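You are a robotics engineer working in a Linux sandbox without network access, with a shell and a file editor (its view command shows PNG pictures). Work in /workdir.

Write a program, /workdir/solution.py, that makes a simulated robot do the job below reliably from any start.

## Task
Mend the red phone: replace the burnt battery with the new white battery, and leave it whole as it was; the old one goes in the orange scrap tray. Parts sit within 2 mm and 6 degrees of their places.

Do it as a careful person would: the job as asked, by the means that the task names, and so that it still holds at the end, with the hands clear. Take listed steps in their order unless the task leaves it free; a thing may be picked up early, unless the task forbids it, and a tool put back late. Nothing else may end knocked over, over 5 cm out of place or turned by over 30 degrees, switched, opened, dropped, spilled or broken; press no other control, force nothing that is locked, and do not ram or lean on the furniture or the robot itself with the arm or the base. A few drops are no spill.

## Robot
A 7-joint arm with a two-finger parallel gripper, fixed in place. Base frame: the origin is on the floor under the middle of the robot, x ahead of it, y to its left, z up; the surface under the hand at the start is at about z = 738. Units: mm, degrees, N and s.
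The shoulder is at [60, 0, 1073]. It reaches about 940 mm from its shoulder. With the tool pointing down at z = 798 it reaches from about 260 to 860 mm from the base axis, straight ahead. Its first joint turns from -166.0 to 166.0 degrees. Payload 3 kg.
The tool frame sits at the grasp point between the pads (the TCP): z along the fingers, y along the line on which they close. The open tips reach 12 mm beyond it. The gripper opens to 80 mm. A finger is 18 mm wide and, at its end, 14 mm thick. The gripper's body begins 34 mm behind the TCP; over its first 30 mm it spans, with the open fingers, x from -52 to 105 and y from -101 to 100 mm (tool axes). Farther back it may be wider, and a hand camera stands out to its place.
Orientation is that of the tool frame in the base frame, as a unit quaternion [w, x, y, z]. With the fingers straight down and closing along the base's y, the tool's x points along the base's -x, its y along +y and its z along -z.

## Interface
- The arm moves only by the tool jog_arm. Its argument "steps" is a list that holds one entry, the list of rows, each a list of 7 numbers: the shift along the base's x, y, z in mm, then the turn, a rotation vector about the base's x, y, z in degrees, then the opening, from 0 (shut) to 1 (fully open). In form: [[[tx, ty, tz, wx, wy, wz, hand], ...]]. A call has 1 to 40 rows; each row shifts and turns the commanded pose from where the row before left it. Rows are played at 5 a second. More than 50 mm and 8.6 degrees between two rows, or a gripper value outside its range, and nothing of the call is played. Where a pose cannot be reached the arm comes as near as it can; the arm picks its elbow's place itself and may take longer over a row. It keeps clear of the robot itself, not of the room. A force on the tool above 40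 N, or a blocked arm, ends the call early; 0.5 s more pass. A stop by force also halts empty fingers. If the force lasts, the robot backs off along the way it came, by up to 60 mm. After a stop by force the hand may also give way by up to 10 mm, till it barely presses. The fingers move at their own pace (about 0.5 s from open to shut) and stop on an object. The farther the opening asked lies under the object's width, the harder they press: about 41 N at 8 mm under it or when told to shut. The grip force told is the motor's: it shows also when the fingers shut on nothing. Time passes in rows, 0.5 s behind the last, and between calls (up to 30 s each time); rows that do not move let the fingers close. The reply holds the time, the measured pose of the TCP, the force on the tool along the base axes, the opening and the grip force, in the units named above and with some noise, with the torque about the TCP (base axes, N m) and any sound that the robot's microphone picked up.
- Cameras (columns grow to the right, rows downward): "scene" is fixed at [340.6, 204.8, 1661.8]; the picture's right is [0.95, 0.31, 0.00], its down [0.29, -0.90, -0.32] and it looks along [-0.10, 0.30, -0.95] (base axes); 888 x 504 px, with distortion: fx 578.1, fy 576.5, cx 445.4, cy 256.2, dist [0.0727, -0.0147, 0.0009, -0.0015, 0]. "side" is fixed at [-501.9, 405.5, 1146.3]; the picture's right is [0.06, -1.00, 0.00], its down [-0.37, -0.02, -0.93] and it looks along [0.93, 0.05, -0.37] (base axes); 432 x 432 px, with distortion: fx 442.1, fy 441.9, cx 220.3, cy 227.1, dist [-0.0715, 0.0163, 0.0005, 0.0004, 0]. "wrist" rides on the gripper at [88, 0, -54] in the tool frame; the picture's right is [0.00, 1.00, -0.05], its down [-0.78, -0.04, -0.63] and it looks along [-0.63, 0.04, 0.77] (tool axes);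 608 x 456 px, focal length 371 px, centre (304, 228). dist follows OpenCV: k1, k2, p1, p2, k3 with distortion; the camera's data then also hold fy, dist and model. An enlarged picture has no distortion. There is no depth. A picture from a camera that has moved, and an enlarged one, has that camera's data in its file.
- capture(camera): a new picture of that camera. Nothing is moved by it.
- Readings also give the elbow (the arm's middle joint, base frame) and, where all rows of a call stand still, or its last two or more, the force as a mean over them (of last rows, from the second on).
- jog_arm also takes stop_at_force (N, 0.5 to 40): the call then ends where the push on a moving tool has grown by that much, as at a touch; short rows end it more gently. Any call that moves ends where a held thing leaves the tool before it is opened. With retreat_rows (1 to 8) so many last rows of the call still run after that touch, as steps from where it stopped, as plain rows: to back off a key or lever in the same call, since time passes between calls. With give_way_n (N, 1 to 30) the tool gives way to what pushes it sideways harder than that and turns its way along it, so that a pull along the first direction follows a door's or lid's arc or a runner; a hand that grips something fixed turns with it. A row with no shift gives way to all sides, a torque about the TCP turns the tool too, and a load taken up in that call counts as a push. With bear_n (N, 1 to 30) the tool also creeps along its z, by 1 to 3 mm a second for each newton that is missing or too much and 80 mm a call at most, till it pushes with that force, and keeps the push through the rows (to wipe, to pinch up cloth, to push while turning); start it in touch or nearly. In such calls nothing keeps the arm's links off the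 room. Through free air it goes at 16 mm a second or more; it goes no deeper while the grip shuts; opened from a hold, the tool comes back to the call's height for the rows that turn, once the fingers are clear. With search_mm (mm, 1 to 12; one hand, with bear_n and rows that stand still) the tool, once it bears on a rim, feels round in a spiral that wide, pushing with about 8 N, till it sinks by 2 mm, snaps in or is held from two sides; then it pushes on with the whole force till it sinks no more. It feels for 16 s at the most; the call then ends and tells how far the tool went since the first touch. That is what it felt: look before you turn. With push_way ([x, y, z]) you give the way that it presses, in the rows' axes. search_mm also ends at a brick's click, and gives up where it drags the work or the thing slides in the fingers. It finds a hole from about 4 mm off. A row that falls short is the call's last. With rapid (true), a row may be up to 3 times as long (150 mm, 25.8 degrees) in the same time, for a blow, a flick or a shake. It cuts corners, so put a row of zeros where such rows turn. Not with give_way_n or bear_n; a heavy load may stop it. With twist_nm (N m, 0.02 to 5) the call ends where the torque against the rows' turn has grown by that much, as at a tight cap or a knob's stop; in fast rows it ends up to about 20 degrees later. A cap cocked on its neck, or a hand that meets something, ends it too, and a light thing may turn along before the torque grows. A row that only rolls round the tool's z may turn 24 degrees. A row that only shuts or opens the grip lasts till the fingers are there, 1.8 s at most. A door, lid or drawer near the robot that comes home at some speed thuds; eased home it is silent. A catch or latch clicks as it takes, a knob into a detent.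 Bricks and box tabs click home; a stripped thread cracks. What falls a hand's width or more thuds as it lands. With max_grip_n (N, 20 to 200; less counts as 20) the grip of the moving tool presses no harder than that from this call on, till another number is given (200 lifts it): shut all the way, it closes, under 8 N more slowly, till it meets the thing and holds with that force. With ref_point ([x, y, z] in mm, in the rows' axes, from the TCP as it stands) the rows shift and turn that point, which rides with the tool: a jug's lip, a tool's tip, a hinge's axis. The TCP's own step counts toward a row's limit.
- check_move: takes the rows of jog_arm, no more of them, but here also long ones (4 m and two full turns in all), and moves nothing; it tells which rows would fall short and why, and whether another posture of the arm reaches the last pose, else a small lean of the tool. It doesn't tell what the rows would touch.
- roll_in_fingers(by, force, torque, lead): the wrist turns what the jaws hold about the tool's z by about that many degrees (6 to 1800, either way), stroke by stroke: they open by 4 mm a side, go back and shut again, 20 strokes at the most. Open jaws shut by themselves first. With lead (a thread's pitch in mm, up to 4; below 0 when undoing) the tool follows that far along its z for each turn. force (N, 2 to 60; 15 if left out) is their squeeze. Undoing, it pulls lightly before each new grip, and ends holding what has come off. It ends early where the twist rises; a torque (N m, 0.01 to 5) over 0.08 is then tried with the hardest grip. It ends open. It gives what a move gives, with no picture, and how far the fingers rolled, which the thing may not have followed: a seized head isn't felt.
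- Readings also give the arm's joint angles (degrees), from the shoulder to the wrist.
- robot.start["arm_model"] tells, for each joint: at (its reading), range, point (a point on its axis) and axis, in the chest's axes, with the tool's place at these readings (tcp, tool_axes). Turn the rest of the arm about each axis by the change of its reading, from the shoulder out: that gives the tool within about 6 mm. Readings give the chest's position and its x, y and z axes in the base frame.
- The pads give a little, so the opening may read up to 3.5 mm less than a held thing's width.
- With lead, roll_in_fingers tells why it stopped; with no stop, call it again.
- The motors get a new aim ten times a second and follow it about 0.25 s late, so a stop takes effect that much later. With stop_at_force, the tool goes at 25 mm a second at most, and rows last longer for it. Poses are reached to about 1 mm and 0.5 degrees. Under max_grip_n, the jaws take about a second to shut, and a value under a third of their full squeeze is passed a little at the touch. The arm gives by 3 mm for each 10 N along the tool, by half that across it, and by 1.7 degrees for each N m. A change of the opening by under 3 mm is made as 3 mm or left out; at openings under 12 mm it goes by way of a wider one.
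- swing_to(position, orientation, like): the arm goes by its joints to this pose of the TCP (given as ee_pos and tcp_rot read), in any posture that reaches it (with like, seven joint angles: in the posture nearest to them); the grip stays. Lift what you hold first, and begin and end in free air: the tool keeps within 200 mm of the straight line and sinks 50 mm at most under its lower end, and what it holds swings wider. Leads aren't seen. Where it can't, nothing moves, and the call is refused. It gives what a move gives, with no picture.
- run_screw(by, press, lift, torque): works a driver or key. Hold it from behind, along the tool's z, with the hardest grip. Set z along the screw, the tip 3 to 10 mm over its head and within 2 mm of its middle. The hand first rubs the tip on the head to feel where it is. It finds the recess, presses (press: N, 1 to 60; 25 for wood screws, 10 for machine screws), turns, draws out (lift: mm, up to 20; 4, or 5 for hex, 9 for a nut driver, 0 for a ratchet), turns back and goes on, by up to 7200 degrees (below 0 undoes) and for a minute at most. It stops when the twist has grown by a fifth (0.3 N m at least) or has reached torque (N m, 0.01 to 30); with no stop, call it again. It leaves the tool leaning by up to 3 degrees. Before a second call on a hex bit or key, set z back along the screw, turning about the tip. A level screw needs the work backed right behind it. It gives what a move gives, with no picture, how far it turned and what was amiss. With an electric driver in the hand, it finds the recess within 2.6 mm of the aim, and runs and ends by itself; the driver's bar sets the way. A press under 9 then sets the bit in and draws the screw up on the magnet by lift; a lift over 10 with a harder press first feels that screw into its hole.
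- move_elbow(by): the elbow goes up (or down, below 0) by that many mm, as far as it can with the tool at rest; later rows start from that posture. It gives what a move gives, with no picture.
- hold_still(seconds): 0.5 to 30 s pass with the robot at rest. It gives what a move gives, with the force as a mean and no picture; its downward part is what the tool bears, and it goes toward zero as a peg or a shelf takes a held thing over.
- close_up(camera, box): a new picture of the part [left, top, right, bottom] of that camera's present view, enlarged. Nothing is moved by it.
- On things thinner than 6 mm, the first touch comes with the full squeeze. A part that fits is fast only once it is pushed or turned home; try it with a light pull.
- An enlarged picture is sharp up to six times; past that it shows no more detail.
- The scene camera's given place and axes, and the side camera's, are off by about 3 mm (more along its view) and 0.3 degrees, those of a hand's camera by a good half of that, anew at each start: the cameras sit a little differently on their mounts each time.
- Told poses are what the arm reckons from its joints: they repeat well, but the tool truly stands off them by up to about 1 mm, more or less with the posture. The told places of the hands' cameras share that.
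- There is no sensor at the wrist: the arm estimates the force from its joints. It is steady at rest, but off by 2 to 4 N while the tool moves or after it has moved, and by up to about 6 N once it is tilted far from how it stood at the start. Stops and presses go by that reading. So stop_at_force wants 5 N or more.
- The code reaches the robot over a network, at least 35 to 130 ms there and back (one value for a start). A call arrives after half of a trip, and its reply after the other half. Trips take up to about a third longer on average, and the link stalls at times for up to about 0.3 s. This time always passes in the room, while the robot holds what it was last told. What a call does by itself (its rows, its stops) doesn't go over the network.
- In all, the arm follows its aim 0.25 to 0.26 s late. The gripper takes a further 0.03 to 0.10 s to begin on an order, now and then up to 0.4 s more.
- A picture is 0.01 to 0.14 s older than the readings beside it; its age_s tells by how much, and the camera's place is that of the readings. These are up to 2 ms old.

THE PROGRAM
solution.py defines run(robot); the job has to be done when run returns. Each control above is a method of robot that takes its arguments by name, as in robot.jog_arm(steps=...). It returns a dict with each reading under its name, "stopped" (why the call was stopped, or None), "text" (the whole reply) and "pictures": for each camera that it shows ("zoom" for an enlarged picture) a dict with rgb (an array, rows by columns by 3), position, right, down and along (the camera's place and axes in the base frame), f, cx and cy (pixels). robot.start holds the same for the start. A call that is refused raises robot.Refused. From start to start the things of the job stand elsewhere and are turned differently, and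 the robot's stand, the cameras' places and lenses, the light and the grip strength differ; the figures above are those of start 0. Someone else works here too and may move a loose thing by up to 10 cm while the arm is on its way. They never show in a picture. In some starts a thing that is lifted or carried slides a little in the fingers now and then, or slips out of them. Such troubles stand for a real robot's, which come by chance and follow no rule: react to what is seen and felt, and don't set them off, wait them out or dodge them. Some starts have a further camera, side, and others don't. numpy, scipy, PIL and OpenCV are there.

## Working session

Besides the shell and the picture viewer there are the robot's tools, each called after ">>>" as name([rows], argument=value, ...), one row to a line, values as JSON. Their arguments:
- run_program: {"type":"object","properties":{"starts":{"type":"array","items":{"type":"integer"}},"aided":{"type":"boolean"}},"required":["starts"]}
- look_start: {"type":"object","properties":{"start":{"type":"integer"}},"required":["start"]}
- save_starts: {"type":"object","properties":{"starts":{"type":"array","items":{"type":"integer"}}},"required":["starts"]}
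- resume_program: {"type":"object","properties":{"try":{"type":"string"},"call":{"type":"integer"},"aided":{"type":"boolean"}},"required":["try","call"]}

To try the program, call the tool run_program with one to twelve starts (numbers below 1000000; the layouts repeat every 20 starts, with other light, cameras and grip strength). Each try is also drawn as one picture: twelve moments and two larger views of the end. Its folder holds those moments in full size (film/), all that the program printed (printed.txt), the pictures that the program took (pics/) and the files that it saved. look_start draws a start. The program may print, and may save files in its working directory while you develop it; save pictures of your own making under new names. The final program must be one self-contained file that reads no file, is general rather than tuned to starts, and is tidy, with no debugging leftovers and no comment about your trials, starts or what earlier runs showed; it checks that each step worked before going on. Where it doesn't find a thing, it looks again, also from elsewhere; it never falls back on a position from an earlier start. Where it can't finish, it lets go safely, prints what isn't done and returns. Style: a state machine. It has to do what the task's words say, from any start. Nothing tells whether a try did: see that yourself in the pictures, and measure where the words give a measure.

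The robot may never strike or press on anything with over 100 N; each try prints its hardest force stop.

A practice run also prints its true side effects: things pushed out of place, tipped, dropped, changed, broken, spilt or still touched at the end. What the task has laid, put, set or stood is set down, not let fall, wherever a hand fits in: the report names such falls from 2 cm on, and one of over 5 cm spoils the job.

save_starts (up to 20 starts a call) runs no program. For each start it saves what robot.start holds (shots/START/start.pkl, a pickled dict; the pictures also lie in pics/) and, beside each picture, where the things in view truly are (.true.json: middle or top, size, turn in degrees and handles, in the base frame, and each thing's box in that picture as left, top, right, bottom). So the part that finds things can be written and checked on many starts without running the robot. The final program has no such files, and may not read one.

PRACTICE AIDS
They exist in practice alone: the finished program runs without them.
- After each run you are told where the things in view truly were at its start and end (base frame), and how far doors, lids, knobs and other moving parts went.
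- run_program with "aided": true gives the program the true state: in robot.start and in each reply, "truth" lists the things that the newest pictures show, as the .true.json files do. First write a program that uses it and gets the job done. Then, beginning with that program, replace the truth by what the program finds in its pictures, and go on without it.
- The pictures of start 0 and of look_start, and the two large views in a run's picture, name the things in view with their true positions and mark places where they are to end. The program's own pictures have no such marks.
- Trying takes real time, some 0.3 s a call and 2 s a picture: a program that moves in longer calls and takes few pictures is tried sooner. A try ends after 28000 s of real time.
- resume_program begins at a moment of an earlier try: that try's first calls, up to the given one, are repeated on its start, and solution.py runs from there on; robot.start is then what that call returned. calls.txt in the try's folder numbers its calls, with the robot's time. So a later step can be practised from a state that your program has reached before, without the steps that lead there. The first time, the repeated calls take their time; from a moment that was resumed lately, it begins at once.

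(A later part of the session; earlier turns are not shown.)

>>> run_program(starts=[42,43,44,45,46,47,48,49], aided=true)

```text
start 42: the program ran to its end; ended at 388 s after 217 calls; force stops 0; side effects: none; picture: runs/022_start42/film.png
truly, at the start (base frame, mm): white battery middle [527.0, 360.0, 758.0], turned 69.0 degrees; red back cover middle [608.0, 164.0, 774.0], turned -90.0 degrees; scrap top [494.0, 36.0, 749.0], turned -87.0 degrees; green parts mat middle [592.0, 349.0, 751.0], turned -100.0 degrees; orange scrap tray middle [494.0, 36.0, 760.0], turned -87.0 degrees; red buzzer motor middle [546.0, 557.0, 760.0], turned -83.0 degrees; camera module middle [609.0, 550.0, 760.0], turned -83.0 degrees
truly, at the end (base frame, mm): white battery middle [608.0, 161.0, 772.0], turned -89.0 degrees; orange ribbon link middle [608.0, 161.0, 776.0], turned -89.0 degrees; black inner cover middle [506.0, 186.0, 749.0], turned -75.0 degrees; red back cover middle [666.0, 339.0, 754.0], turned -90.0 degrees; burnt battery middle [496.0, 36.0, 751.0], turned -133.0 degrees; scrap top [494.0, 36.0, 749.0], turned -87.0 degrees; orange scrap tray middle [494.0, 36.0, 760.0], turned -87.0 degrees; green parts mat middle [591.0, 349.0, 751.0], turned -100.0 degrees; leaflet middle [874.0, 141.0, 871.0], turned -87.0 degrees; gold aerial block middle [677.0, 536.0, 759.0], turned -83.0 degrees; camera module middle [609.0, 550.0, 760.0], turned -83.0 degrees; red buzzer motor middle [546.0, 557.0, 760.0], turned -83.0 degrees
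orange ribbon link, insert: stopped in row 3: the held thing left the tool; the commanded pose is now the measured one
orange ribbon link, locate: it is not felt where it was seen
orange ribbon link, locate: it is not felt where it was seen
orange ribbon link, locate: it is not felt where it was seen
orange ribbon link, locate: it is not felt where it was seen
orange ribbon link, locate: it is not felt where it was seen
orange ribbon link, locate: it is not felt where it was seen
orange ribbon link, locate: it is not felt where it was seen
Not done: insert the orange ribbon link, insert the black inner cover, insert the red back cover

start 43: the program ran to its end; ended at 404 s after 218 calls; force stops 1, the hardest at 59 N; side effects: none; picture: runs/022_start43/film.png
truly, at the start (base frame, mm): white battery middle [130.0, 670.0, 758.0], turned -59.0 degrees; red back cover middle [327.0, 518.0, 774.0], turned -51.0 degrees; scrap top [458.0, 383.0, 749.0], turned -51.0 degrees; red buzzer motor middle [-8.0, 781.0, 759.0], turned -51.0 degrees
truly, at the end (base frame, mm): white battery middle [329.0, 516.0, 773.0], turned -51.0 degrees; orange ribbon link middle [329.0, 516.0, 776.0], turned -50.0 degrees; black inner cover middle [244.0, 735.0, 753.0], turned -51.0 degrees; red back cover middle [243.0, 447.0, 751.0], turned -51.0 degrees; burnt battery middle [456.0, 382.0, 752.0], turned -6.0 degrees; scrap top [458.0, 383.0, 749.0], turned -51.0 degrees; orange scrap tray middle [458.0, 383.0, 760.0], turned -51.0 degrees; leaflet middle [551.0, 671.0, 872.0], turned -53.0 degrees; green parts mat middle [183.0, 698.0, 750.0], turned -60.0 degrees; gold aerial block middle [127.0, 841.0, 758.0], turned -51.0 degrees; camera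 module middle [55.0, 812.0, 760.0], turned -51.0 degrees
orange ribbon link, press: stopped in row 3: the force on the tool passed its limit at 59 N (the readings are from after the stop); the commanded pose is now the measured one
orange ribbon link, locate: it is not felt where it was seen
orange ribbon link, locate: it is not felt where it was seen
orange ribbon link, locate: it is not felt where it was seen
orange ribbon link, locate: it is not felt where it was seen
orange ribbon link, locate: it is not felt where it was seen
orange ribbon link, locate: it is not felt where it was seen
orange ribbon link, locate: it is not felt where it was seen
Not done: insert the orange ribbon link, insert the black inner cover, insert the red back cover

start 44: the program ran to its end; ended at 382 s after 212 calls; force stops 1, the hardest at 62 N; side effects: none; picture: runs/022_start44/film.png
truly, at the start (base frame, mm): white battery middle [77.0, 614.0, 757.0], turned -55.0 degrees; red back cover middle [292.0, 556.0, 772.0], turned -43.0 degrees; scrap top [371.0, 373.0, 748.0], turned -53.0 degrees; green parts mat middle [123.0, 651.0, 749.0], turned -54.0 degrees; orange scrap tray middle [371.0, 373.0, 760.0], turned -53.0 degrees
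truly, at the end (base frame, mm): white battery middle [293.0, 554.0, 771.0], turned -43.0 degrees; orange ribbon link middle [293.0, 554.0, 774.0], turned -43.0 degrees; black inner cover middle [231.0, 469.0, 748.0], turned -43.0 degrees; red back cover middle [190.0, 698.0, 753.0], turned -58.0 degrees; burnt battery middle [366.0, 373.0, 750.0], turned -8.0 degrees; scrap top [371.0, 373.0, 748.0], turned -53.0 degrees; orange scrap tray middle [371.0, 373.0, 760.0], turned -53.0 degrees; green parts mat middle [123.0, 651.0, 749.0], turned -54.0 degrees; leaflet middle [465.0, 780.0, 874.0], turned -43.0 degrees; gold aerial block middle [48.0, 804.0, 757.0], turned -50.0 degrees; narrow blue board middle [93.0, 867.0, 757.0], turned -50.0 degrees; camera module middle [-25.0, 775.0, 759.0], turned -50.0 degrees
orange ribbon link, press: stopped in row 3: the force on the tool passed its limit at 62 N (the readings are from after the stop); the commanded pose is now the measured one
orange ribbon link, locate: it is not felt where it was seen
orange ribbon link, locate: it is not felt where it was seen
orange ribbon link, locate: it is not felt where it was seen
orange ribbon link, locate: it is not felt where it was seen
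orange ribbon link, locate: it is not felt where it was seen
orange ribbon link, locate: it is not felt where it was seen
orange ribbon link, locate: it is not felt where it was seen
Not done: insert the orange ribbon link, insert the black inner cover, insert the red back cover

start 45: the program ran to its end; ended at 422 s after 247 calls; force stops 0; side effects: none; picture: runs/022_start45/film.png
truly, at the start (base frame, mm): white battery middle [100.0, 650.0, 757.0], turned -26.0 degrees; red back cover middle [307.0, 580.0, 773.0], turned -44.0 degrees; scrap top [463.0, 475.0, 747.0], turned -22.0 degrees; orange scrap tray middle [463.0, 475.0, 758.0], turned -22.0 degrees
truly, at the end (base frame, mm): white battery middle [309.0, 578.0, 771.0], turned -44.0 degrees; red back cover middle [307.0, 580.0, 773.0], turned -44.0 degrees; burnt battery middle [463.0, 477.0, 750.0], turned -68.0 degrees; scrap top [463.0, 475.0, 747.0], turned -22.0 degrees; orange scrap tray middle [463.0, 475.0, 758.0], turned -22.0 degrees; green parts mat middle [138.0, 699.0, 749.0], turned -36.0 degrees; leaflet middle [552.0, 779.0, 874.0], turned -37.0 degrees; gold aerial block middle [33.0, 858.0, 756.0], turned -50.0 degrees; narrow blue board middle [74.0, 918.0, 756.0], turned -50.0 degrees
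The battery is replaced and the phone is whole.

start 46: the program ran to its end; ended at 380 s after 212 calls; force stops 0; side effects: none; picture: runs/022_start46/film.png
truly, at the start (base frame, mm): white battery middle [166.0, 556.0, 751.0], turned 160.0 degrees; red back cover middle [327.0, 487.0, 766.0], turned -49.0 degrees; scrap top [361.0, 312.0, 741.0], turned -12.0 degrees; orange scrap tray middle [361.0, 312.0, 752.0], turned -12.0 degrees
truly, at the end (base frame, mm): white battery middle [329.0, 485.0, 764.0], turned -49.0 degrees; orange ribbon link middle [329.0, 486.0, 768.0], turned -48.0 degrees; black inner cover middle [250.0, 420.0, 741.0], turned -49.0 degrees; red back cover middle [242.0, 667.0, 747.0], turned -33.0 degrees; burnt battery middle [360.0, 315.0, 744.0], turned -56.0 degrees; scrap top [361.0, 312.0, 741.0], turned -12.0 degrees; orange scrap tray middle [361.0, 312.0, 752.0], turned -12.0 degrees; green parts mat middle [201.0, 605.0, 743.0], turned -33.0 degrees; leaflet middle [492.0, 710.0, 862.0], turned -45.0 degrees; gold aerial block middle [74.0, 788.0, 751.0], turned -46.0 degrees
orange ribbon link, insert: stopped in row 3: the held thing left the tool; the commanded pose is now the measured one
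orange ribbon link, locate: it is not felt where it was seen
orange ribbon link, locate: it is not felt where it was seen
orange ribbon link, locate: it is not felt where it was seen
orange ribbon link, locate: it is not felt where it was seen
orange ribbon link, locate: it is not felt where it was seen
orange ribbon link, locate: it is not felt where it was seen
orange ribbon link, locate: it is not felt where it was seen
Not done: insert the orange ribbon link, insert the black inner cover, insert the red back cover

start 47: the program ran to its end; ended at 382 s after 211 calls; force stops 1, the hardest at 46 N; side effects: none; picture: runs/022_start47/film.png
truly, at the start (base frame, mm): white battery middle [129.0, 590.0, 747.0], turned -65.0 degrees; red back cover middle [323.0, 462.0, 763.0], turned -47.0 degrees; scrap top [387.0, 272.0, 738.0], turned -50.0 degrees; green parts mat middle [175.0, 635.0, 739.0], turned -48.0 degrees; gold aerial block middle [83.0, 794.0, 746.0], turned -45.0 degrees
truly, at the end (base frame, mm): white battery middle [325.0, 460.0, 762.0], turned -47.0 degrees; orange ribbon link middle [325.0, 460.0, 765.0], turned -48.0 degrees; black inner cover middle [417.0, 545.0, 738.0], turned -137.0 degrees; red back cover middle [242.0, 391.0, 739.0], turned -32.0 degrees; burnt battery middle [384.0, 272.0, 741.0], turned -5.0 degrees; scrap top [387.0, 272.0, 738.0], turned -50.0 degrees; orange scrap tray middle [387.0, 272.0, 750.0], turned -50.0 degrees; green parts mat middle [175.0, 635.0, 739.0], turned -48.0 degrees; leaflet middle [569.0, 636.0, 866.0], turned -44.0 degrees
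orange ribbon link, press: stopped in row 3: the force on the tool passed its limit at 46 N (the readings are from after the stop); the commanded pose is now the measured one
orange ribbon link, locate: it is not felt where it was seen
orange ribbon link, locate: it is not felt where it was seen
orange ribbon link, locate: it is not felt where it was seen
orange ribbon link, locate: it is not felt where it was seen
orange ribbon link, locate: it is not felt where it was seen
orange ribbon link, locate: it is not felt where it was seen
orange ribbon link, locate: it is not felt where it was seen
Not done: insert the orange ribbon link, insert the black inner cover, insert the red back cover

start 48: the program ran to its end; ended at 388 s after 213 calls; force stops 1, the hardest at 73 N; side effects: none; picture: runs/022_start48/film.png
truly, at the start (base frame, mm): white battery middle [109.0, 723.0, 749.0], turned 119.0 degrees; red back cover middle [330.0, 628.0, 764.0], turned -45.0 degrees; scrap top [375.0, 415.0, 740.0], turned -42.0 degrees; orange scrap tray middle [375.0, 415.0, 752.0], turned -42.0 degrees
truly, at the end (base frame, mm): white battery middle [332.0, 627.0, 763.0], turned -45.0 degrees; orange ribbon link middle [332.0, 626.0, 766.0], turned -46.0 degrees; black inner cover middle [451.0, 546.0, 740.0], turned -105.0 degrees; red back cover middle [253.0, 549.0, 741.0], turned -45.0 degrees; burnt battery middle [375.0, 419.0, 742.0], turned -87.0 degrees; scrap top [375.0, 415.0, 740.0], turned -42.0 degrees; orange scrap tray middle [375.0, 415.0, 752.0], turned -42.0 degrees; green parts mat middle [168.0, 760.0, 741.0], turned -57.0 degrees; leaflet middle [520.0, 857.0, 859.0], turned -41.0 degrees; gold aerial block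 middle [121.0, 892.0, 748.0], turned -54.0 degrees; narrow blue board middle [165.0, 945.0, 748.0], turned -54.0 degrees; camera module middle [55.0, 870.0, 750.0], turned -54.0 degrees; square shield can middle [88.0, 937.0, 748.0], turned -54.0 degrees; red buzzer motor middle [-4.0, 844.0, 749.0], turned -54.0 degrees; blue parts mat middle [60.0, 920.0, 741.0], turned -54.0 degrees
orange ribbon link, press: stopped in row 3: the force on the tool passed its limit at 73 N (the readings are from after the stop); the commanded pose is now the measured one
orange ribbon link, locate: it is not felt where it was seen
orange ribbon link, locate: it is not felt where it was seen
orange ribbon link, locate: it is not felt where it was seen
orange ribbon link, locate: it is not felt where it was seen
orange ribbon link, locate: it is not felt where it was seen
orange ribbon link, locate: it is not felt where it was seen
orange ribbon link, locate: it is not felt where it was seen
Not done: insert the orange ribbon link, insert the black inner cover, insert the red back cover

start 49: the program ran to its end; ended at 387 s after 197 calls; force stops 0; side effects: none; picture: runs/022_start49/film.png
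truly, at the start (base frame, mm): white battery middle [132.0, 714.0, 751.0], turned 125.0 degrees; red back cover middle [296.0, 638.0, 768.0], turned -44.0 degrees; scrap top [434.0, 524.0, 742.0], turned -37.0 degrees; green parts mat middle [169.0, 768.0, 743.0], turned -31.0 degrees
truly, at the end (base frame, mm): white battery middle [132.0, 714.0, 751.0], turned 125.0 degrees; black inner cover middle [296.0, 641.0, 772.0], turned -28.0 degrees; red back cover middle [217.0, 566.0, 743.0], turned -29.0 degrees; burnt battery middle [298.0, 636.0, 766.0], turned -44.0 degrees; scrap top [434.0, 524.0, 742.0], turned -37.0 degrees; orange scrap tray middle [434.0, 524.0, 753.0], turned -37.0 degrees; green parts mat middle [169.0, 768.0, 743.0], turned -31.0 degrees; leaflet middle [500.0, 824.0, 869.0], turned -43.0 degrees; gold aerial block middle [57.0, 889.0, 750.0], turned -36.0 degrees; camera module middle [1.0, 848.0, 751.0], turned -36.0 degrees; narrow blue board middle [83.0, 953.0, 750.0], turned -36.0 degrees; red buzzer motor middle [-47.0, 805.0, 751.0], turned -36.0 degrees; square shield can middle [12.0, 922.0, 749.0], turned -36.0 degrees; blue parts mat middle [-10.0, 896.0, 743.0], turned -36.0 degrees
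black inner cover, park: there is no free place for the black inner cover
black inner cover, grip: a finger landed on something
black inner cover, park: there is no free place for the black inner cover
black inner cover, park: there is no free place for the black inner cover
black inner cover, park: there is no free place for the black inner cover
black inner cover, park: there is no free place for the black inner cover
black inner cover, park: there is no free place for the black inner cover
black inner cover, park: there is no free place for the black inner cover
Not done: park the black inner cover, park the orange ribbon link, scrap the burnt battery, insert the white battery, insert the orange ribbon link, insert the black inner cover, insert the red back cover
```

```bash
cd /workdir && wc -l src/*.py && cat src/a_geom.py src/b_arm.py
```

```text
   98 src/a_geom.py
  137 src/b_arm.py
   66 src/c_view.py
  136 src/d_fit.py
   50 src/e_things.py
   81 src/f_eyes.py
  383 src/g_job.py
   56 src/z_debug.py
 1007 total
"""Replaces the burnt battery of the red phone and closes the phone again.

Poses are 4 x 4 matrices in the base frame, in mm.  A part's frame sits in the
middle of its top face, with z up and x along it, away from the phone's lens
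end.  The hand's frame sits between the fingertips, with z up along the
fingers, y along their stroke and x away from the hand camera.
"""
from dataclasses import dataclass

import cv2
import numpy as np
from scipy import ndimage
from scipy.optimize import least_squares
from scipy.spatial.transform import Rotation

UP = np.array([0.0, 0.0, 1.0])
TIP = 12.0                  # the fingertips' reach beyond the TCP
FULL_OPEN = 80.0
FINGER = (18.0, 14.0)       # a fingertip's width and thickness
HAND_BODY = ((-105, -101, 46), (52, 101, 76))
GAP = 4.0                   # between a part and the fingers that go down beside it
GRIP_N = 30
MOST_PUSH = 32.0            # N, to pull a part loose or press it home
REACH = 760.0               # from the shoulder, level, with the fingers straight down
WRIST_MIDDLE = -40.0        # about the middle of the last joint's range, degrees
CAMERA_PLAY = (1.5, 1.5, 3.5, 0.2, 0.2, 0.2)    # how far the hand camera's data may be off
TABLE_ABOUT = 738.0         # only to begin the search; heights are then seen and felt
PHONE_TOP = 33.5            # over the table, in its holder
MAT = 4.0
TRAY_FLOOR = 4.0
SURVEY_SPOTS = ((-10, -25, 0), (-150, -25, 0), (130, -25, 0), (0, -130, 0))
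SEAT_TRIES = ((0, 0), (1.2, 0), (-1.2, 0), (0, 1.2), (0, -1.2), (1, 1), (-1, -1), (1, -1), (-1, 1))
SLIDES = ((0, 0, 0), (0, -2.5, 0), (0, -5, 0), (4, 0, 0), (-4, 0, 0), (0, 0, 5), (0, 0, -5), (0, 0, -10))
MOST_SETBACKS = 7           # within one job


class Trouble(Exception):
    """A step did not work; the state machine decides how to go on."""


# ---------------------------------------------------------------- geometry

def pose(xyz=(0, 0, 0), yaw=0.0, pitch=0.0, roll=0.0):
    result = np.eye(4)
    result[:3, :3] = Rotation.from_euler("ZYX", [yaw, pitch, roll], degrees=True).as_matrix()
    result[:3, 3] = xyz
    return result


def angles(frame):
    """Yaw, pitch and roll in degrees."""
    return Rotation.from_matrix(frame[:3, :3]).as_euler("ZYX", degrees=True)


def place(frame):
    return frame[:3, 3].copy()


def yaw_of(frame):
    return float(np.degrees(np.arctan2(frame[1, 0], frame[0, 0])))


def tilt_of(frame):
    return float(np.degrees(np.arccos(np.clip(frame[2, 2], -1, 1))))


def wrap(degrees):
    return (degrees + 180.0) % 360.0 - 180.0


def moved(frame, shift):
    return pose(shift) @ frame


def at_height(frame, z):
    return moved(frame, UP * (z - frame[2, 3]))


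def nudged(frame, change):
    """The frame after a shift and a turn (a rotation vector) in its own axes."""
    step = np.eye(4)
    step[:3, :3] = cv2.Rodrigues(np.radians(np.asarray(change[3:6], float)))[0]
    step[:3, 3] = change[:3]
    return frame @ step


def apply(frame, points):
    return np.asarray(points, float) @ frame[:3, :3].T + frame[:3, 3]


def between(first, second):
    """The second frame as seen from the first."""
    return np.linalg.inv(first) @ second


TOOL_TO_HAND = pose((0, 0, TIP), pitch=180)



# --------------------------------------------------------------------- arm

class Arm:
    """Moves the hand and keeps track of its aim, its readings and sounds."""

    def __init__(self, robot):
        self.robot = robot
        self.reading = robot.start
        self.aim = self.hand
        self.opening = FULL_OPEN
        self.sounds = ""
        first_joint = np.array(robot.start["arm_model"]["point"][0])
        self.shoulder = (np.array(robot.start["chest position"])
                         + first_joint @ np.array(robot.start["chest axes"]))

    @property
    def hand(self):
        tool = pose(self.reading["ee_pos"])
        tool[:3, :3] = Rotation.from_quat(np.roll(self.reading["tcp_rot"], -1)).as_matrix()
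        return tool @ TOOL_TO_HAND

    @property
    def height(self):
        return self.hand[2, 3]

    @property
    def width(self):
        return self.reading["gripper_width"]

    @property
    def force(self):
        return np.array(self.reading["force"])

    def note(self, reply):
        self.sounds += " " + str(reply.get("heard") or "")
        if "joint angles" in reply:
            self.reading = reply
        return reply

    def bearing(self, point):
        return float(np.degrees(np.arctan2(*(point[:2] - self.shoulder[:2])[::-1])))

    def wrist_twist(self, frame):
        """About how far the last joint stands from the middle of its range."""
        return wrap(self.bearing(place(frame)) - yaw_of(frame) - WRIST_MIDDLE)

    def _angles(self, frame):
        """The frame's angles, with the yaw wound as the wrist can reach it."""
        result = angles(frame)
        result[0] = self.bearing(place(frame)) - WRIST_MIDDLE - self.wrist_twist(frame)
        return result

    def _line(self, start, goal, step):
        """Hand poses from start to goal, at most step mm apart."""
        begin, end = self._angles(start), self._angles(goal)
        shift = place(goal) - place(start)
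        count = int(max(np.linalg.norm(shift) / step, np.abs(end - begin).sum() / 8.0)) + 1
        return [pose(place(start) + shift * part, *(begin + (end - begin) * part))
                for part in np.arange(1, count + 1) / count]

    def _follow(self, path, **options):
        """Plays a list of hand poses; tells whether a touch ended it."""
        for first in range(0, len(path), 40):
            tool, rows = self.aim @ np.linalg.inv(TOOL_TO_HAND), []
            for frame in path[first:first + 40]:
                goal = frame @ np.linalg.inv(TOOL_TO_HAND)
                shift = np.round(place(goal) - place(tool), 1)
                turn = Rotation.from_matrix(goal[:3, :3] @ tool[:3, :3].T).as_rotvec(degrees=True)
                turn = np.round(turn, 1)
                tool[:3, :3] = Rotation.from_rotvec(turn, degrees=True).as_matrix() @ tool[:3, :3]
                tool[:3, 3] += shift
                rows.append([*shift.tolist(), *turn.tolist(), float(self.opening / FULL_OPEN)])
            reply = self.note(self.robot.jog_arm(steps=[rows], **options))
            stopped = reply["stopped"] or ""
            if "row's line" in stopped:
                self.aim = at_height(self.aim, self.height)
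                return True
            if stopped or "short" in reply["text"]:
                self.aim = self.hand
                if "stop_at_force" in options and "force" in stopped:
                    return True
                raise Trouble(stopped or "a pose was out of reach")
            self.aim = tool @ TOOL_TO_HAND
        return False

    def move(self, *goals, step=30.0, opening=None):
        """Goes through the goals in straight lines, with a halt at each."""
        if opening is not None:
            self.opening = opening
        path, start = [], self.aim
        for goal in goals:
            path += self._line(start, goal, step) + [goal] * 2
            start = goal
        self._follow(path)

    def settle(self, goal):
        """Goes to the goal and corrects the aim till the measured pose agrees, seen from above."""
        self.move(goal)
        for _ in range(5):
            shift = (place(goal) - place(self.hand)) * (1, 1, 0)
            turn = wrap(yaw_of(goal) - yaw_of(self.hand))
            if np.linalg.norm(shift) <= 0.5 and abs(turn) <= 0.4:
                break
            turn *= abs(turn) > 0.3
            self.move(moved(self.aim, np.clip(0.7 * shift, -1.5, 1.5)) @ pose(yaw=0.7 * turn))

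    def feel_toward(self, z, step=0.7, force=5.0):
        """Goes straight up or down to z; tells whether something held the hand back."""
        path = self._line(self.aim, at_height(self.aim, z), step)
        return self._follow(path, stop_at_force=force)

    def touch(self, expected, beyond=7.0):
        """Goes down till the hand rests lightly; tells how far over the expected height, or None."""
        for _ in range(4):
            near = at_height(self.aim, min(expected + 4, self.aim[2, 3]))
            path = self._line(self.aim, near, 3.5) + self._line(near, at_height(near, expected - beyond), 0.7)
            if not self._follow(path, stop_at_force=5.0):
                return None
            first = self.height
            self.move(at_height(self.aim, first - 1.6))
            if first - self.height < 0.8:
                break
        return self.height - expected

    def lean(self, depth):
        """Aims that much deeper, giving way to what pushes the hand sideways."""
        self.move(moved(self.aim, np.append(np.clip(0.1 * self.force[:2], -0.5, 0.5), -depth)))

    def rise(self, z):
        if self.aim[2, 3] < z:
            self.move(at_height(self.aim, z), step=12.0)

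    def set_fingers(self, opening, squeeze=GRIP_N):
        self.opening = min(opening, FULL_OPEN)
        self._follow([self.aim] * 2, max_grip_n=squeeze)
```

```bash
cd /workdir && cat src/g_job.py
```

```text
# --------------------------------------------------------------------- job

class Repair:
    """The state machine: each state is a method that returns the next state."""

    def __init__(self, robot):
        self.robot = robot
        self.arm = Arm(robot)
        self.eyes = Eyes(robot, self.arm)
        self.cover, self.inner, self.link, self.old, self.new, self.tray = make_things()
        self.jobs = [(self.cover, self.park), (self.inner, self.park), (self.link, self.park),
                     (self.old, self.scrap), (self.new, self.insert), (self.link, self.insert),
                     (self.inner, self.insert), (self.cover, self.insert)]
        self.home = self.arm.hand
        self.bench = None       # on the table under the phone, with y away from the robot
        self.floorplan = None
        self.held = None        # the part's frame as seen from the hand, while it is held
        self.hand_turn = 0      # of the hand on the present part, 0 or 180 degrees
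        self.setbacks = 0       # within the present job

    @property
    def part(self):
        return self.jobs[0][0]

    @property
    def clear_height(self):
        """Above this, nothing on the table is in the way."""
        return self.bench[2, 3] + PHONE_TOP + 12

    def run(self):
        state = self.find_phone
        while state:
            try:
                state = state()
            except (Trouble, self.robot.Refused) as trouble:
                print(f"{self.part.name}, {state.__name__}: {trouble}")
                self.setbacks += 1
                state = self.recover if self.setbacks <= MOST_SETBACKS else self.give_up

    # Finding things

    def find_phone(self):
        """Looks with the fixed camera, then makes sure from above with the hand camera."""
        ground = pose(UP * (TABLE_ABOUT + PHONE_TOP))
        found = [candidate for camera in ("scene", "wrist") for candidate in spot(
            self.eyes.look(camera), self.cover.patches[:1], 1, ground, (950, 950), 4, 7, range(0, 180, 6))]
        for score, frame in sorted(found, key=lambda candidate: -candidate[0])[:3]:
            if score < 0.6 or np.linalg.norm((place(frame) - self.arm.shoulder)[:2]) > REACH + 30:
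                continue
            view = self.eyes.look_down_on(self.bench_under(frame) @ pose(SURVEY_SPOTS[0]))
            score, frame = spot(view, self.cover.patches, 1, frame, (40, 40), 1.5, 4, range(0, 360, 4))[0]
            result = fit([view], self.cover.patches, frame, 1, (5, 5, 0, 0, 0, 5), (5, 3, 2), 0.05)
            if score > 0.7 and result.support > 0.7 and abs(result.scale - 1) < 0.12:
                self.cover.frame, self.cover.scale = result.frame, result.scale
                return self.measure_phone
        raise Trouble("the phone is not seen")

    def bench_under(self, cover):
        away = self.arm.bearing(place(cover)) - 90 - yaw_of(cover)
        return cover @ pose(-UP * PHONE_TOP, 90 * round(away / 90))

    def measure_phone(self):
        """Three views and a touch give the phone's pose, its scale and the camera's error."""
        cover, views = self.cover, []
        self.eyes.error = np.zeros(6)
        stands = [cover.frame @ pose(yaw=turn) @ pose((30, 0, 60) if turn % 180 else (0, 0, 45))
                  for turn in (0, 90, 180, 270)]
        across = min(stands[1::2], key=lambda stand: abs(self.arm.wrist_twist(stand)))
        for stand in sorted([stands[0], across, stands[2]], key=self.arm.wrist_twist, reverse=True):
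            self.arm.move(stand, opening=FULL_OPEN)
            views.append(self.eyes.look())
        result = fit(views, cover.patches, cover.frame, cover.scale, (5, 5, 10, 0, 0, 3),
                     (10, 6, 3, 1.5), 0.05, CAMERA_PLAY)
        cover.frame, cover.scale = result.frame, result.scale
        self.arm.move(pose(place(cover.frame) + 25 * UP, yaw_of(self.arm.aim)), opening=0)
        if self.arm.touch(cover.frame[2, 3] + 4, beyond=15) is None:
            raise Trouble("the phone is not felt")
        top = self.arm.height
        self.arm.rise(top + 8)
        self.arm.set_fingers(FULL_OPEN)
        views.append(self.eyes.look())
        result = fit(views, cover.patches, at_height(cover.frame, top), cover.scale, (5, 5, 0, 0, 0, 3),
                     (5, 3, 1.5, 1), 0.05, CAMERA_PLAY)
        if result.support < 0.7:
            raise Trouble("the views of the phone disagree")
        self.eyes.error = result.camera_error
        self.bench = self.bench_under(result.frame)
        for part in (cover, self.inner, self.link, self.old):
            part.scale, part.seated = result.scale, True
            part.frame = part.seat = result.frame @ pose(part.scale * np.array(part.in_phone))
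        self.new.scale = result.scale
        return self.begin_job

    def survey(self, spot_number=0):
        self.arm.rise(self.clear_height + 10)
        return self.eyes.look_down_on(self.bench @ pose(SURVEY_SPOTS[spot_number]))

    def spot_tray(self, view, around, half):
        """Updates the tray's place; tells whether the view shows it."""
        tray = self.tray
        rim = at_height(around, self.bench[2, 3] + tray.size[2])
        score, frame = spot(view, tray.patches, tray.scale, rim, half, 3, 9, range(0, 90, 6))[0]
        if score < 0.62:
            return False
        result = fit([view], tray.patches, frame, tray.scale, (8, 8, 0, 0, 0, 5), (10, 6, 3), 0.05)
        tray.frame, tray.scale = result.frame, result.scale
        return True

    def begin_job(self):
        if not self.jobs:
            return self.finish
        if self.jobs[0][1] != self.insert:
            view = self.survey()
            self.floorplan = Floorplan(view, self.bench)
            self.spot_tray(view, self.bench, (380, 300))
        return self.search if self.part.frame is None else self.locate

    def search(self):
        """Looks for the part in wide views, from one place after another."""
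        part = self.part
        for number in range(len(SURVEY_SPOTS)):
            view = self.survey((number + self.setbacks // 2) % len(SURVEY_SPOTS))
            found = [candidate for ground in (MAT, 15, PHONE_TOP - 5) for candidate in spot(
                view, part.patches, part.scale, moved(self.bench, UP * (ground + part.measures[2])),
                (360, 260), 2, 4, range(0, 360, 6))]
            score, frame = max(found, key=lambda candidate: candidate[0])
            if score > 0.6:
                part.frame = frame
                return self.locate
        raise Trouble("it is not seen anywhere")

    def hand_at(self, frame, along=0.0):
        """The hand's pose on the present part, if that lay at this frame."""
        return frame @ pose((along * self.part.scale, 0, 0), self.hand_turn)

    def choose_hand_turn(self):
        """Which way round suits the wrist; a part taken by its end should point at the camera."""
        part = self.part
        self.hand_turn = min((0, 180), key=lambda turn: (160 if turn and part.grip_at else 0) + max(
            abs(self.arm.wrist_twist(frame @ pose(yaw=turn))) for frame in (part.frame, part.seat)))

    def hover(self, frame):
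        above = pose(place(frame) + 40 * UP, yaw_of(self.hand_at(frame)))
        above = at_height(above, max(above[2, 3], self.clear_height))
        self.arm.rise(self.clear_height)
        self.arm.move(above, opening=FULL_OPEN)
        return self.eyes.look()

    def locate(self):
        """Finds the part exactly, by a close view and a touch on its top."""
        part = self.part
        self.choose_hand_turn()
        view = self.hover(part.frame)
        if not part.seated:
            level = pose(place(part.frame), yaw_of(part.frame))
            turns = range(-90, 90, 5) if part in (self.link, self.old) else range(0, 360, 5)
            score, frame = max((spot(view, part.patches, part.scale, moved(level, UP * lift), (45, 45), 1, 2.5,
                                     turns)[0] for lift in (0, -5, 5, -10, 10)), key=lambda candidate: candidate[0])
            if score < 0.6:
                part.frame = None
                raise Trouble("it is not where it was")
            part.frame = frame
            shift = between(level, frame)
            if np.hypot(*shift[:2, 3]) > 15 or abs(yaw_of(shift)) > 15:
                self.choose_hand_turn()
                view = self.hover(frame)
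            result = fit([view], part.patches, frame, part.scale, (5, 5, 5, 0, 0, 5), (4, 2.5, 1.5))
            part.frame = result.frame
        on_top = self.hand_at(part.frame, part.grip_at)
        self.arm.move(at_height(on_top, self.arm.aim[2, 3]), opening=0)
        higher = self.arm.touch(on_top[2, 3])
        if higher is None or abs(higher) > 2.5:
            raise Trouble("it is not felt where it was seen")
        part.frame = moved(part.frame, higher * UP)
        if part.seated:
            part.seat = part.frame
        else:
            part.frame = fit([view], part.patches, part.frame, part.scale, (3, 3, 0, 0, 0, 3), (2.5, 1.5, 1)).frame
        return self.grip

    # Taking a part

    def clearance(self, frame):
        """The fingers' gap beside the part; at the link's socket they stay on its rim."""
        at_socket = self.part is self.link and np.linalg.norm(place(frame) - place(self.link.seat)) < 4
        return 0.6 if at_socket else GAP

    def grip(self):
        part, arm = self.part, self.arm
        on_top = self.hand_at(part.frame, part.grip_at)
        width, top = part.measures[1], on_top[2, 3]
        least, wanted = part.grip_depth
        arm.rise(top + 4)
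        arm.opening = width + 2 * self.clearance(part.frame)
        arm.settle(moved(on_top, 4 * UP))
        arm.feel_toward(top - wanted)
        if top - arm.height < least:
            raise Trouble("a finger landed on something")
        arm.set_fingers(0, GRIP_N + 10 * self.setbacks)
        if not -3 < arm.width - width < 1:
            raise Trouble(f"the fingers shut to {arm.width:.1f} mm")
        self.held = between(arm.hand, part.frame)
        return self.lift

    def lift(self):
        arm = self.arm
        if arm.feel_toward(arm.height + 16, step=1.2, force=MOST_PUSH):
            raise Trouble("it does not come loose")
        self.check_hold()
        self.part.seated = False
        arm.rise(self.carry_height())
        return self.jobs[0][1]

    def carry_height(self):
        length, width, thickness = self.part.measures
        lowest = apply(self.held, corners((-length / 2, -width / 2, -thickness), (length / 2, width / 2, 0)))
        return self.clear_height - min(lowest[:, 2].min(), 0)

    def check_hold(self):
        """Makes sure that the part is still held, and sees how it sits in the fingers."""
        part = self.part
        if self.arm.width < part.measures[1] - 4:
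            raise Trouble("it slipped out of the fingers")
        view = self.eyes.look()
        fits = [fit([view], part.patches, self.arm.hand @ pose((x, 0, z), pitch=pitch) @ self.held,
                    part.scale, (2, 0.4, 2, 0.5, 1.5, 0.5), (2.5, 1.5, 1, 0.7)) for x, z, pitch in SLIDES]
        result = max(fits, key=lambda each: each.support + 0.03 * (each is fits[0]))
        if result.support > 0.5 and part is not self.old:
            self.held = between(self.arm.hand, result.frame)
        return view

    def carry_over(self, frame):
        self.arm.rise(self.carry_height() - 1)
        self.arm.move(at_height(frame @ np.linalg.inv(self.held), self.carry_height()))

    # Putting it somewhere

    def lay(self, frame):
        """Lowers the held part till it rests; tells how far over the frame that is, or None."""
        goal = frame @ np.linalg.inv(self.held)
        self.arm.settle(at_height(goal, self.arm.aim[2, 3]))
        return self.arm.touch(goal[2, 3])

    def let_go(self):
        self.arm.rise(self.arm.height - 0.5)
        self.part.frame, self.held = self.arm.hand @ self.held, None
        self.arm.set_fingers(self.part.measures[1] + 2 * self.clearance(self.part.frame))
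        self.arm.rise(self.part.frame[2, 3] + 6)

    def park(self):
        for _ in range(4):
            frame = self.floorplan.parking_place(self.part, self.arm, self.held)
            self.carry_over(frame)
            self.check_hold()
            height = self.lay(frame)
            if height is not None and height < 3.5:
                self.let_go()
                return self.end_job
            self.floorplan.block(frame)
        raise Trouble("no place was level")

    def scrap(self):
        tray = self.tray
        for number in range(2 * len(SURVEY_SPOTS)):
            if tray.frame is not None:
                aslant = wrap(4 * (yaw_of(tray.frame) + 45 - yaw_of(self.arm.aim))) / 4
                before = pose(place(tray.frame), yaw_of(self.arm.aim) + aslant)
                self.carry_over(before @ pose((-20, 0, 0)) @ self.held)
                view = self.check_hold()
                length, width, thickness = self.old.measures + 4
                view.hide(apply(self.arm.hand @ self.held,
                                corners((-length / 2, -width / 2, -thickness), (length / 2, width / 2, 0))))
                if self.spot_tray(view, tray.frame, (70, 70)):
                    if np.linalg.norm(place(tray.frame) - place(before)) < 12:
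                        break
                    continue
            if not self.spot_tray(self.survey(number // 2), self.bench, (380, 300)):
                tray.frame = None
        else:
            raise Trouble("the tray is not found")
        floor = at_height(tray.frame, self.bench[2, 3] + TRAY_FLOOR + self.old.measures[2])
        height = self.lay(pose(place(floor), yaw_of(self.arm.aim @ self.held)))
        if height is None or height > 6:
            raise Trouble("the tray's floor is not felt")
        self.let_go()
        self.new.seat = self.old.seat
        return self.end_job

    def insert(self):
        """Lays the part in its seat, trying a little to each side if it rests on a rim."""
        part, arm = self.part, self.arm
        self.carry_over(part.seat)
        self.check_hold()
        heights = {}
        for shift in SEAT_TRIES + (None,):
            x, y = shift or min(heights, key=heights.get)
            if heights:
                arm.rise(arm.height + 2)
            height = heights[shift] = self.lay(part.seat @ pose((x, y, 0)))
            if height is None:
                raise Trouble("the seat is not felt")
            if height < (2.6 if part.snaps else 1.4):
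                break
        self.let_go()
        return self.press

    def press(self):
        """Presses the part home with shut fingers, till its top is as low as it was."""
        part, arm = self.part, self.arm
        home = part.seat[2, 3]
        arm.sounds = ""
        arm.move(at_height(self.hand_at(part.seat), arm.aim[2, 3]), opening=0)
        at_rest = arm.force[2]
        if arm.touch(home, beyond=4) is None:
            raise Trouble("it is not felt in its seat")
        for _ in range(16):
            pushing = arm.force[2] - at_rest
            is_down = arm.height < home + 0.35
            if "snap" in arm.sounds or pushing > MOST_PUSH or (is_down and pushing > 8 and not part.snaps):
                break
            arm.lean(1.2)
        arm.move(at_height(arm.aim, arm.height - 1.5), step=2.0)
        proud = arm.height - home
        arm.rise(home + 6)
        if abs(proud) > 0.6:
            raise Trouble(f"it stands {proud:.1f} mm proud")
        return self.inspect

    def inspect(self):
        part = self.part
        view = self.hover(part.seat)
        result = fit([view], part.patches, part.seat, part.scale, (2, 2, 0, 0, 0, 1), (2.5, 1.5, 1))
        off = between(part.seat, result.frame)
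        if result.support < 0.5 or np.hypot(*off[:2, 3]) > 1.5 or abs(yaw_of(off)) > 3:
            raise Trouble("it does not look seated")
        part.frame, part.seated = part.seat, True
        return self.end_job

    def end_job(self):
        self.jobs.pop(0)
        self.setbacks = 0
        return self.begin_job

    # Endings

    def release_safely(self):
        """Sets down whatever is still held, and takes the hand up."""
        if self.held is not None:
            if self.arm.width > self.part.measures[1] - 4:
                self.arm.feel_toward(self.bench[2, 3] - 3, step=1.5)
                self.let_go()
            else:
                self.held = None
                if not self.part.seated:
                    self.part.frame = None
        elif self.arm.opening == 0 and self.arm.width > 3:
            self.arm.set_fingers(self.arm.width + 4)
        self.arm.rise(self.arm.height + 20 if self.bench is None else self.clear_height)

    def recover(self):
        self.release_safely()
        if self.bench is not None:
            return self.begin_job
        swing = 25 * ((self.setbacks + 1) // 2) * (-1) ** self.setbacks
        self.arm.move(pose(self.arm.shoulder, swing) @ moved(self.home, -self.arm.shoulder))
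        return self.find_phone

    def give_up(self):
        try:
            self.release_safely()
            self.arm.rise(self.arm.height + 80)
        except (Trouble, self.robot.Refused) as trouble:
            print(f"The hand could not be cleared: {trouble}")
        print("Not done:", ", ".join(f"{state.__name__} the {part.name}" for part, state in self.jobs))

    def finish(self):
        self.arm.rise(self.clear_height + 100)
        print("The battery is replaced and the phone is whole.")


def run(robot):
    Repair(robot).run()
```

```bash
cd /workdir && cat src/e_things.py src/f_eyes.py
```

```text
# ------------------------------------------------------------------ things
# The measures are those of a phone 122 mm long; its true scale is measured.

@dataclass(eq=False)
class Thing:
    name: str
    size: tuple
    patches: list
    in_phone: tuple = (0, 0, 0)     # its top's middle, from that of the back cover
    grip_at: float = 0.0            # where along it the fingers take it
    grip_depth: tuple = (0, 0)      # how far below its top the tips reach: least and wanted
    snaps: bool = True
    scale: float = 1.0
    frame: np.ndarray = None        # where it was last seen or put
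    seat: np.ndarray = None         # where it belongs in the phone
    seated: bool = False

    @property
    def measures(self):
        return self.scale * np.array(self.size)


def make_things():
    cover = Thing("red back cover", (122, 56.2, 10.6), [
        Patch(RED / 0.3, (61, 28.15), 8, wall=10.6),
        Patch(-RED / 0.3, (6.1, 6.1), 6.1, (-48.6, 13.3)),
    ], grip_depth=(6, 8.5))
    inner = Thing("black inner cover", (112, 47.6, 7.4), [
        Patch(-LIGHT / 0.25, (56, 23.8), 6, wall=7.4),
        Patch(WARM / 0.4, (20.1, 20.1), 20.1, (5.7, 0)),
        Patch(-WARM / 0.4, (8, 8), 8, (5.7, 0)),
    ], (0, 0, -1.4), grip_depth=(4, 6))
    link = Thing("orange ribbon link", (85.6, 13.4, 3.1), [
        Patch(WARM / 0.5, (36.1, 5.8), 1.5),
        Patch(-WARM / 0.4, (2.9, 5.7), 1, (-39, 0), bold=False),
        Patch(-WARM / 0.4, (2.9, 5.7), 1, (39, 0), bold=False),
    ], (3, 0, -3.2), grip_at=39, grip_depth=(1.3, 6))
    old = Thing("burnt battery", (55.4, 40.1, 5), [
        Patch(-LIGHT / 0.2, (27.7, 20.05), 2, wall=5),
    ], (3, 0, -4.7), grip_depth=(2.5, 4.2), snaps=False)
    new = Thing("white battery", old.size, [
        Patch(BLUE / 0.3, (24.3, 20.05), 2, (3.4, 0)),
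        Patch(WARM / 0.5, (3.4, 20.05), 1.5, (-24.3, 0)),
    ], old.in_phone, grip_depth=old.grip_depth, snaps=False)
    tray = Thing("orange scrap tray", (124, 124, 28), [
        Patch(WARM / 0.35, (62, 62), 14, wall=28),
    ])
    return cover, inner, link, old, new, tray


# -------------------------------------------------------------------- eyes

class Eyes:
    """Takes pictures; knows how the hand camera sits and how far its data are off."""

    def __init__(self, robot, arm):
        self.robot, self.arm = robot, arm
        self.mount = between(arm.hand, View(robot.start["pictures"]["wrist"]).camera)
        self.error = np.zeros(6)

    def look(self, camera="wrist"):
        view = View(self.arm.note(self.robot.capture(camera=camera))["pictures"][camera])
        if camera == "wrist":
            view.camera = nudged(view.camera, self.error)
            view.hide_fingers(self.arm.hand, self.arm.width)
        return view

    def look_down_on(self, frame):
        """A wide view of the frame's surroundings, with its y running down the picture."""
        camera = frame @ pose(yaw=180, roll=168) @ pose((0, 0, -420))
        self.arm.move(camera @ np.linalg.inv(self.mount), step=40.0)
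        return self.look()


class Floorplan:
    """The bare, level ground around the phone, as a wide view shows it."""
    HALF, STEP = (330, 240), 1.5

    def __init__(self, view, bench):
        self.bench = bench
        self.points = grid(self.HALF, self.STEP)
        x, y = self.points[..., 0], self.points[..., 1]
        colour, seen = view.plan(bench, self.HALF, self.STEP)
        colour = cv2.GaussianBlur(colour, None, 1.2)
        slope = np.hypot(cv2.Sobel(colour, -1, 1, 0), cv2.Sobel(colour, -1, 0, 1)).max(2) / 8
        smooth = seen & (slope < max(0.02, 3 * np.median(slope[seen])))
        regions, _ = ndimage.label(ndimage.binary_opening(smooth, iterations=2))
        large = [regions == label for label, count in enumerate(np.bincount(regions.ravel()))
                 if label and count * self.STEP ** 2 > 8000]
        by_holder = (np.abs(x) < 50) & (np.abs(y) < 80)
        table = sum((region for region in large if region[by_holder].any()), np.zeros_like(seen))
        if not table.any():
            raise Trouble("no bare table is seen around the phone")
        green = colour @ GREEN - np.median(colour[table] @ GREEN)
        self.mat = sum((region for region in large if np.median(green[region]) > 0.15
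                        and np.median(colour[region] @ (0, 1, -1)) > 0), np.zeros_like(seen))
        self.bare = table | self.mat
        self.back = y[table & (np.abs(x) < 50)].max()       # beyond this, things may stand tall

    def block(self, frame):
        self.bare &= np.linalg.norm((apply(self.bench, self.points) - place(frame))[..., :2], axis=2) > 45

    def parking_place(self, part, arm, held):
        """Where to lay the held part, so that it lies flat and the fingers fit beside it."""
        room = (self.STEP * ndimage.distance_transform_edt(self.bare)).astype(np.float32)
        from_shoulder = apply(self.bench, self.points) - arm.shoulder
        bearing = np.degrees(np.arctan2(from_shoulder[..., 1], from_shoulder[..., 0]))
        in_reach = np.linalg.norm(from_shoulder[..., :2], axis=2) < REACH - abs(held[0, 3])
        length, width, thickness = part.measures
        best_cost, best = np.inf, None
        for turn in range(0, 360, 15):
            hand = pose(yaw=turn) @ np.linalg.inv(held)
            on_part = np.abs(apply(pose(yaw=-turn), grid((75, 75), self.STEP)))
            on_hand = np.abs(apply(np.linalg.inv(hand), grid((75, 75), self.STEP)))
            footprint = ((on_part[..., 0] <= length / 2) & (on_part[..., 1] <= width / 2)
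                         | (on_hand[..., 0] <= FINGER[0] / 2) & (on_hand[..., 1] <= width / 2 + GAP + FINGER[1]))
            margin = cv2.erode(room, footprint.astype(np.uint8), borderValue=0)
            twist = wrap(bearing - yaw_of(self.bench @ hand) - WRIST_MIDDLE)
            farthest = self.points[..., 1] + apply(hand, corners(*HAND_BODY))[:, 1].max()
            cost = (0.5 * np.linalg.norm(self.points, axis=2) - 70 * self.mat - 6 * np.minimum(margin, 6)
                    + 0.1 * np.abs(twist - arm.wrist_twist(arm.aim)))
            cost[(margin <= 0) | ~in_reach | (np.abs(twist) > 150) | (farthest > self.back)] = np.inf
            cell = np.unravel_index(cost.argmin(), cost.shape)
            if cost[cell] < best_cost:
                top = self.points[cell] + UP * (thickness + MAT * self.mat[cell])
                best_cost, best = cost[cell], self.bench @ pose(top, turn)
        if best is None:
            raise Trouble(f"there is no free place for the {part.name}")
        return best
```

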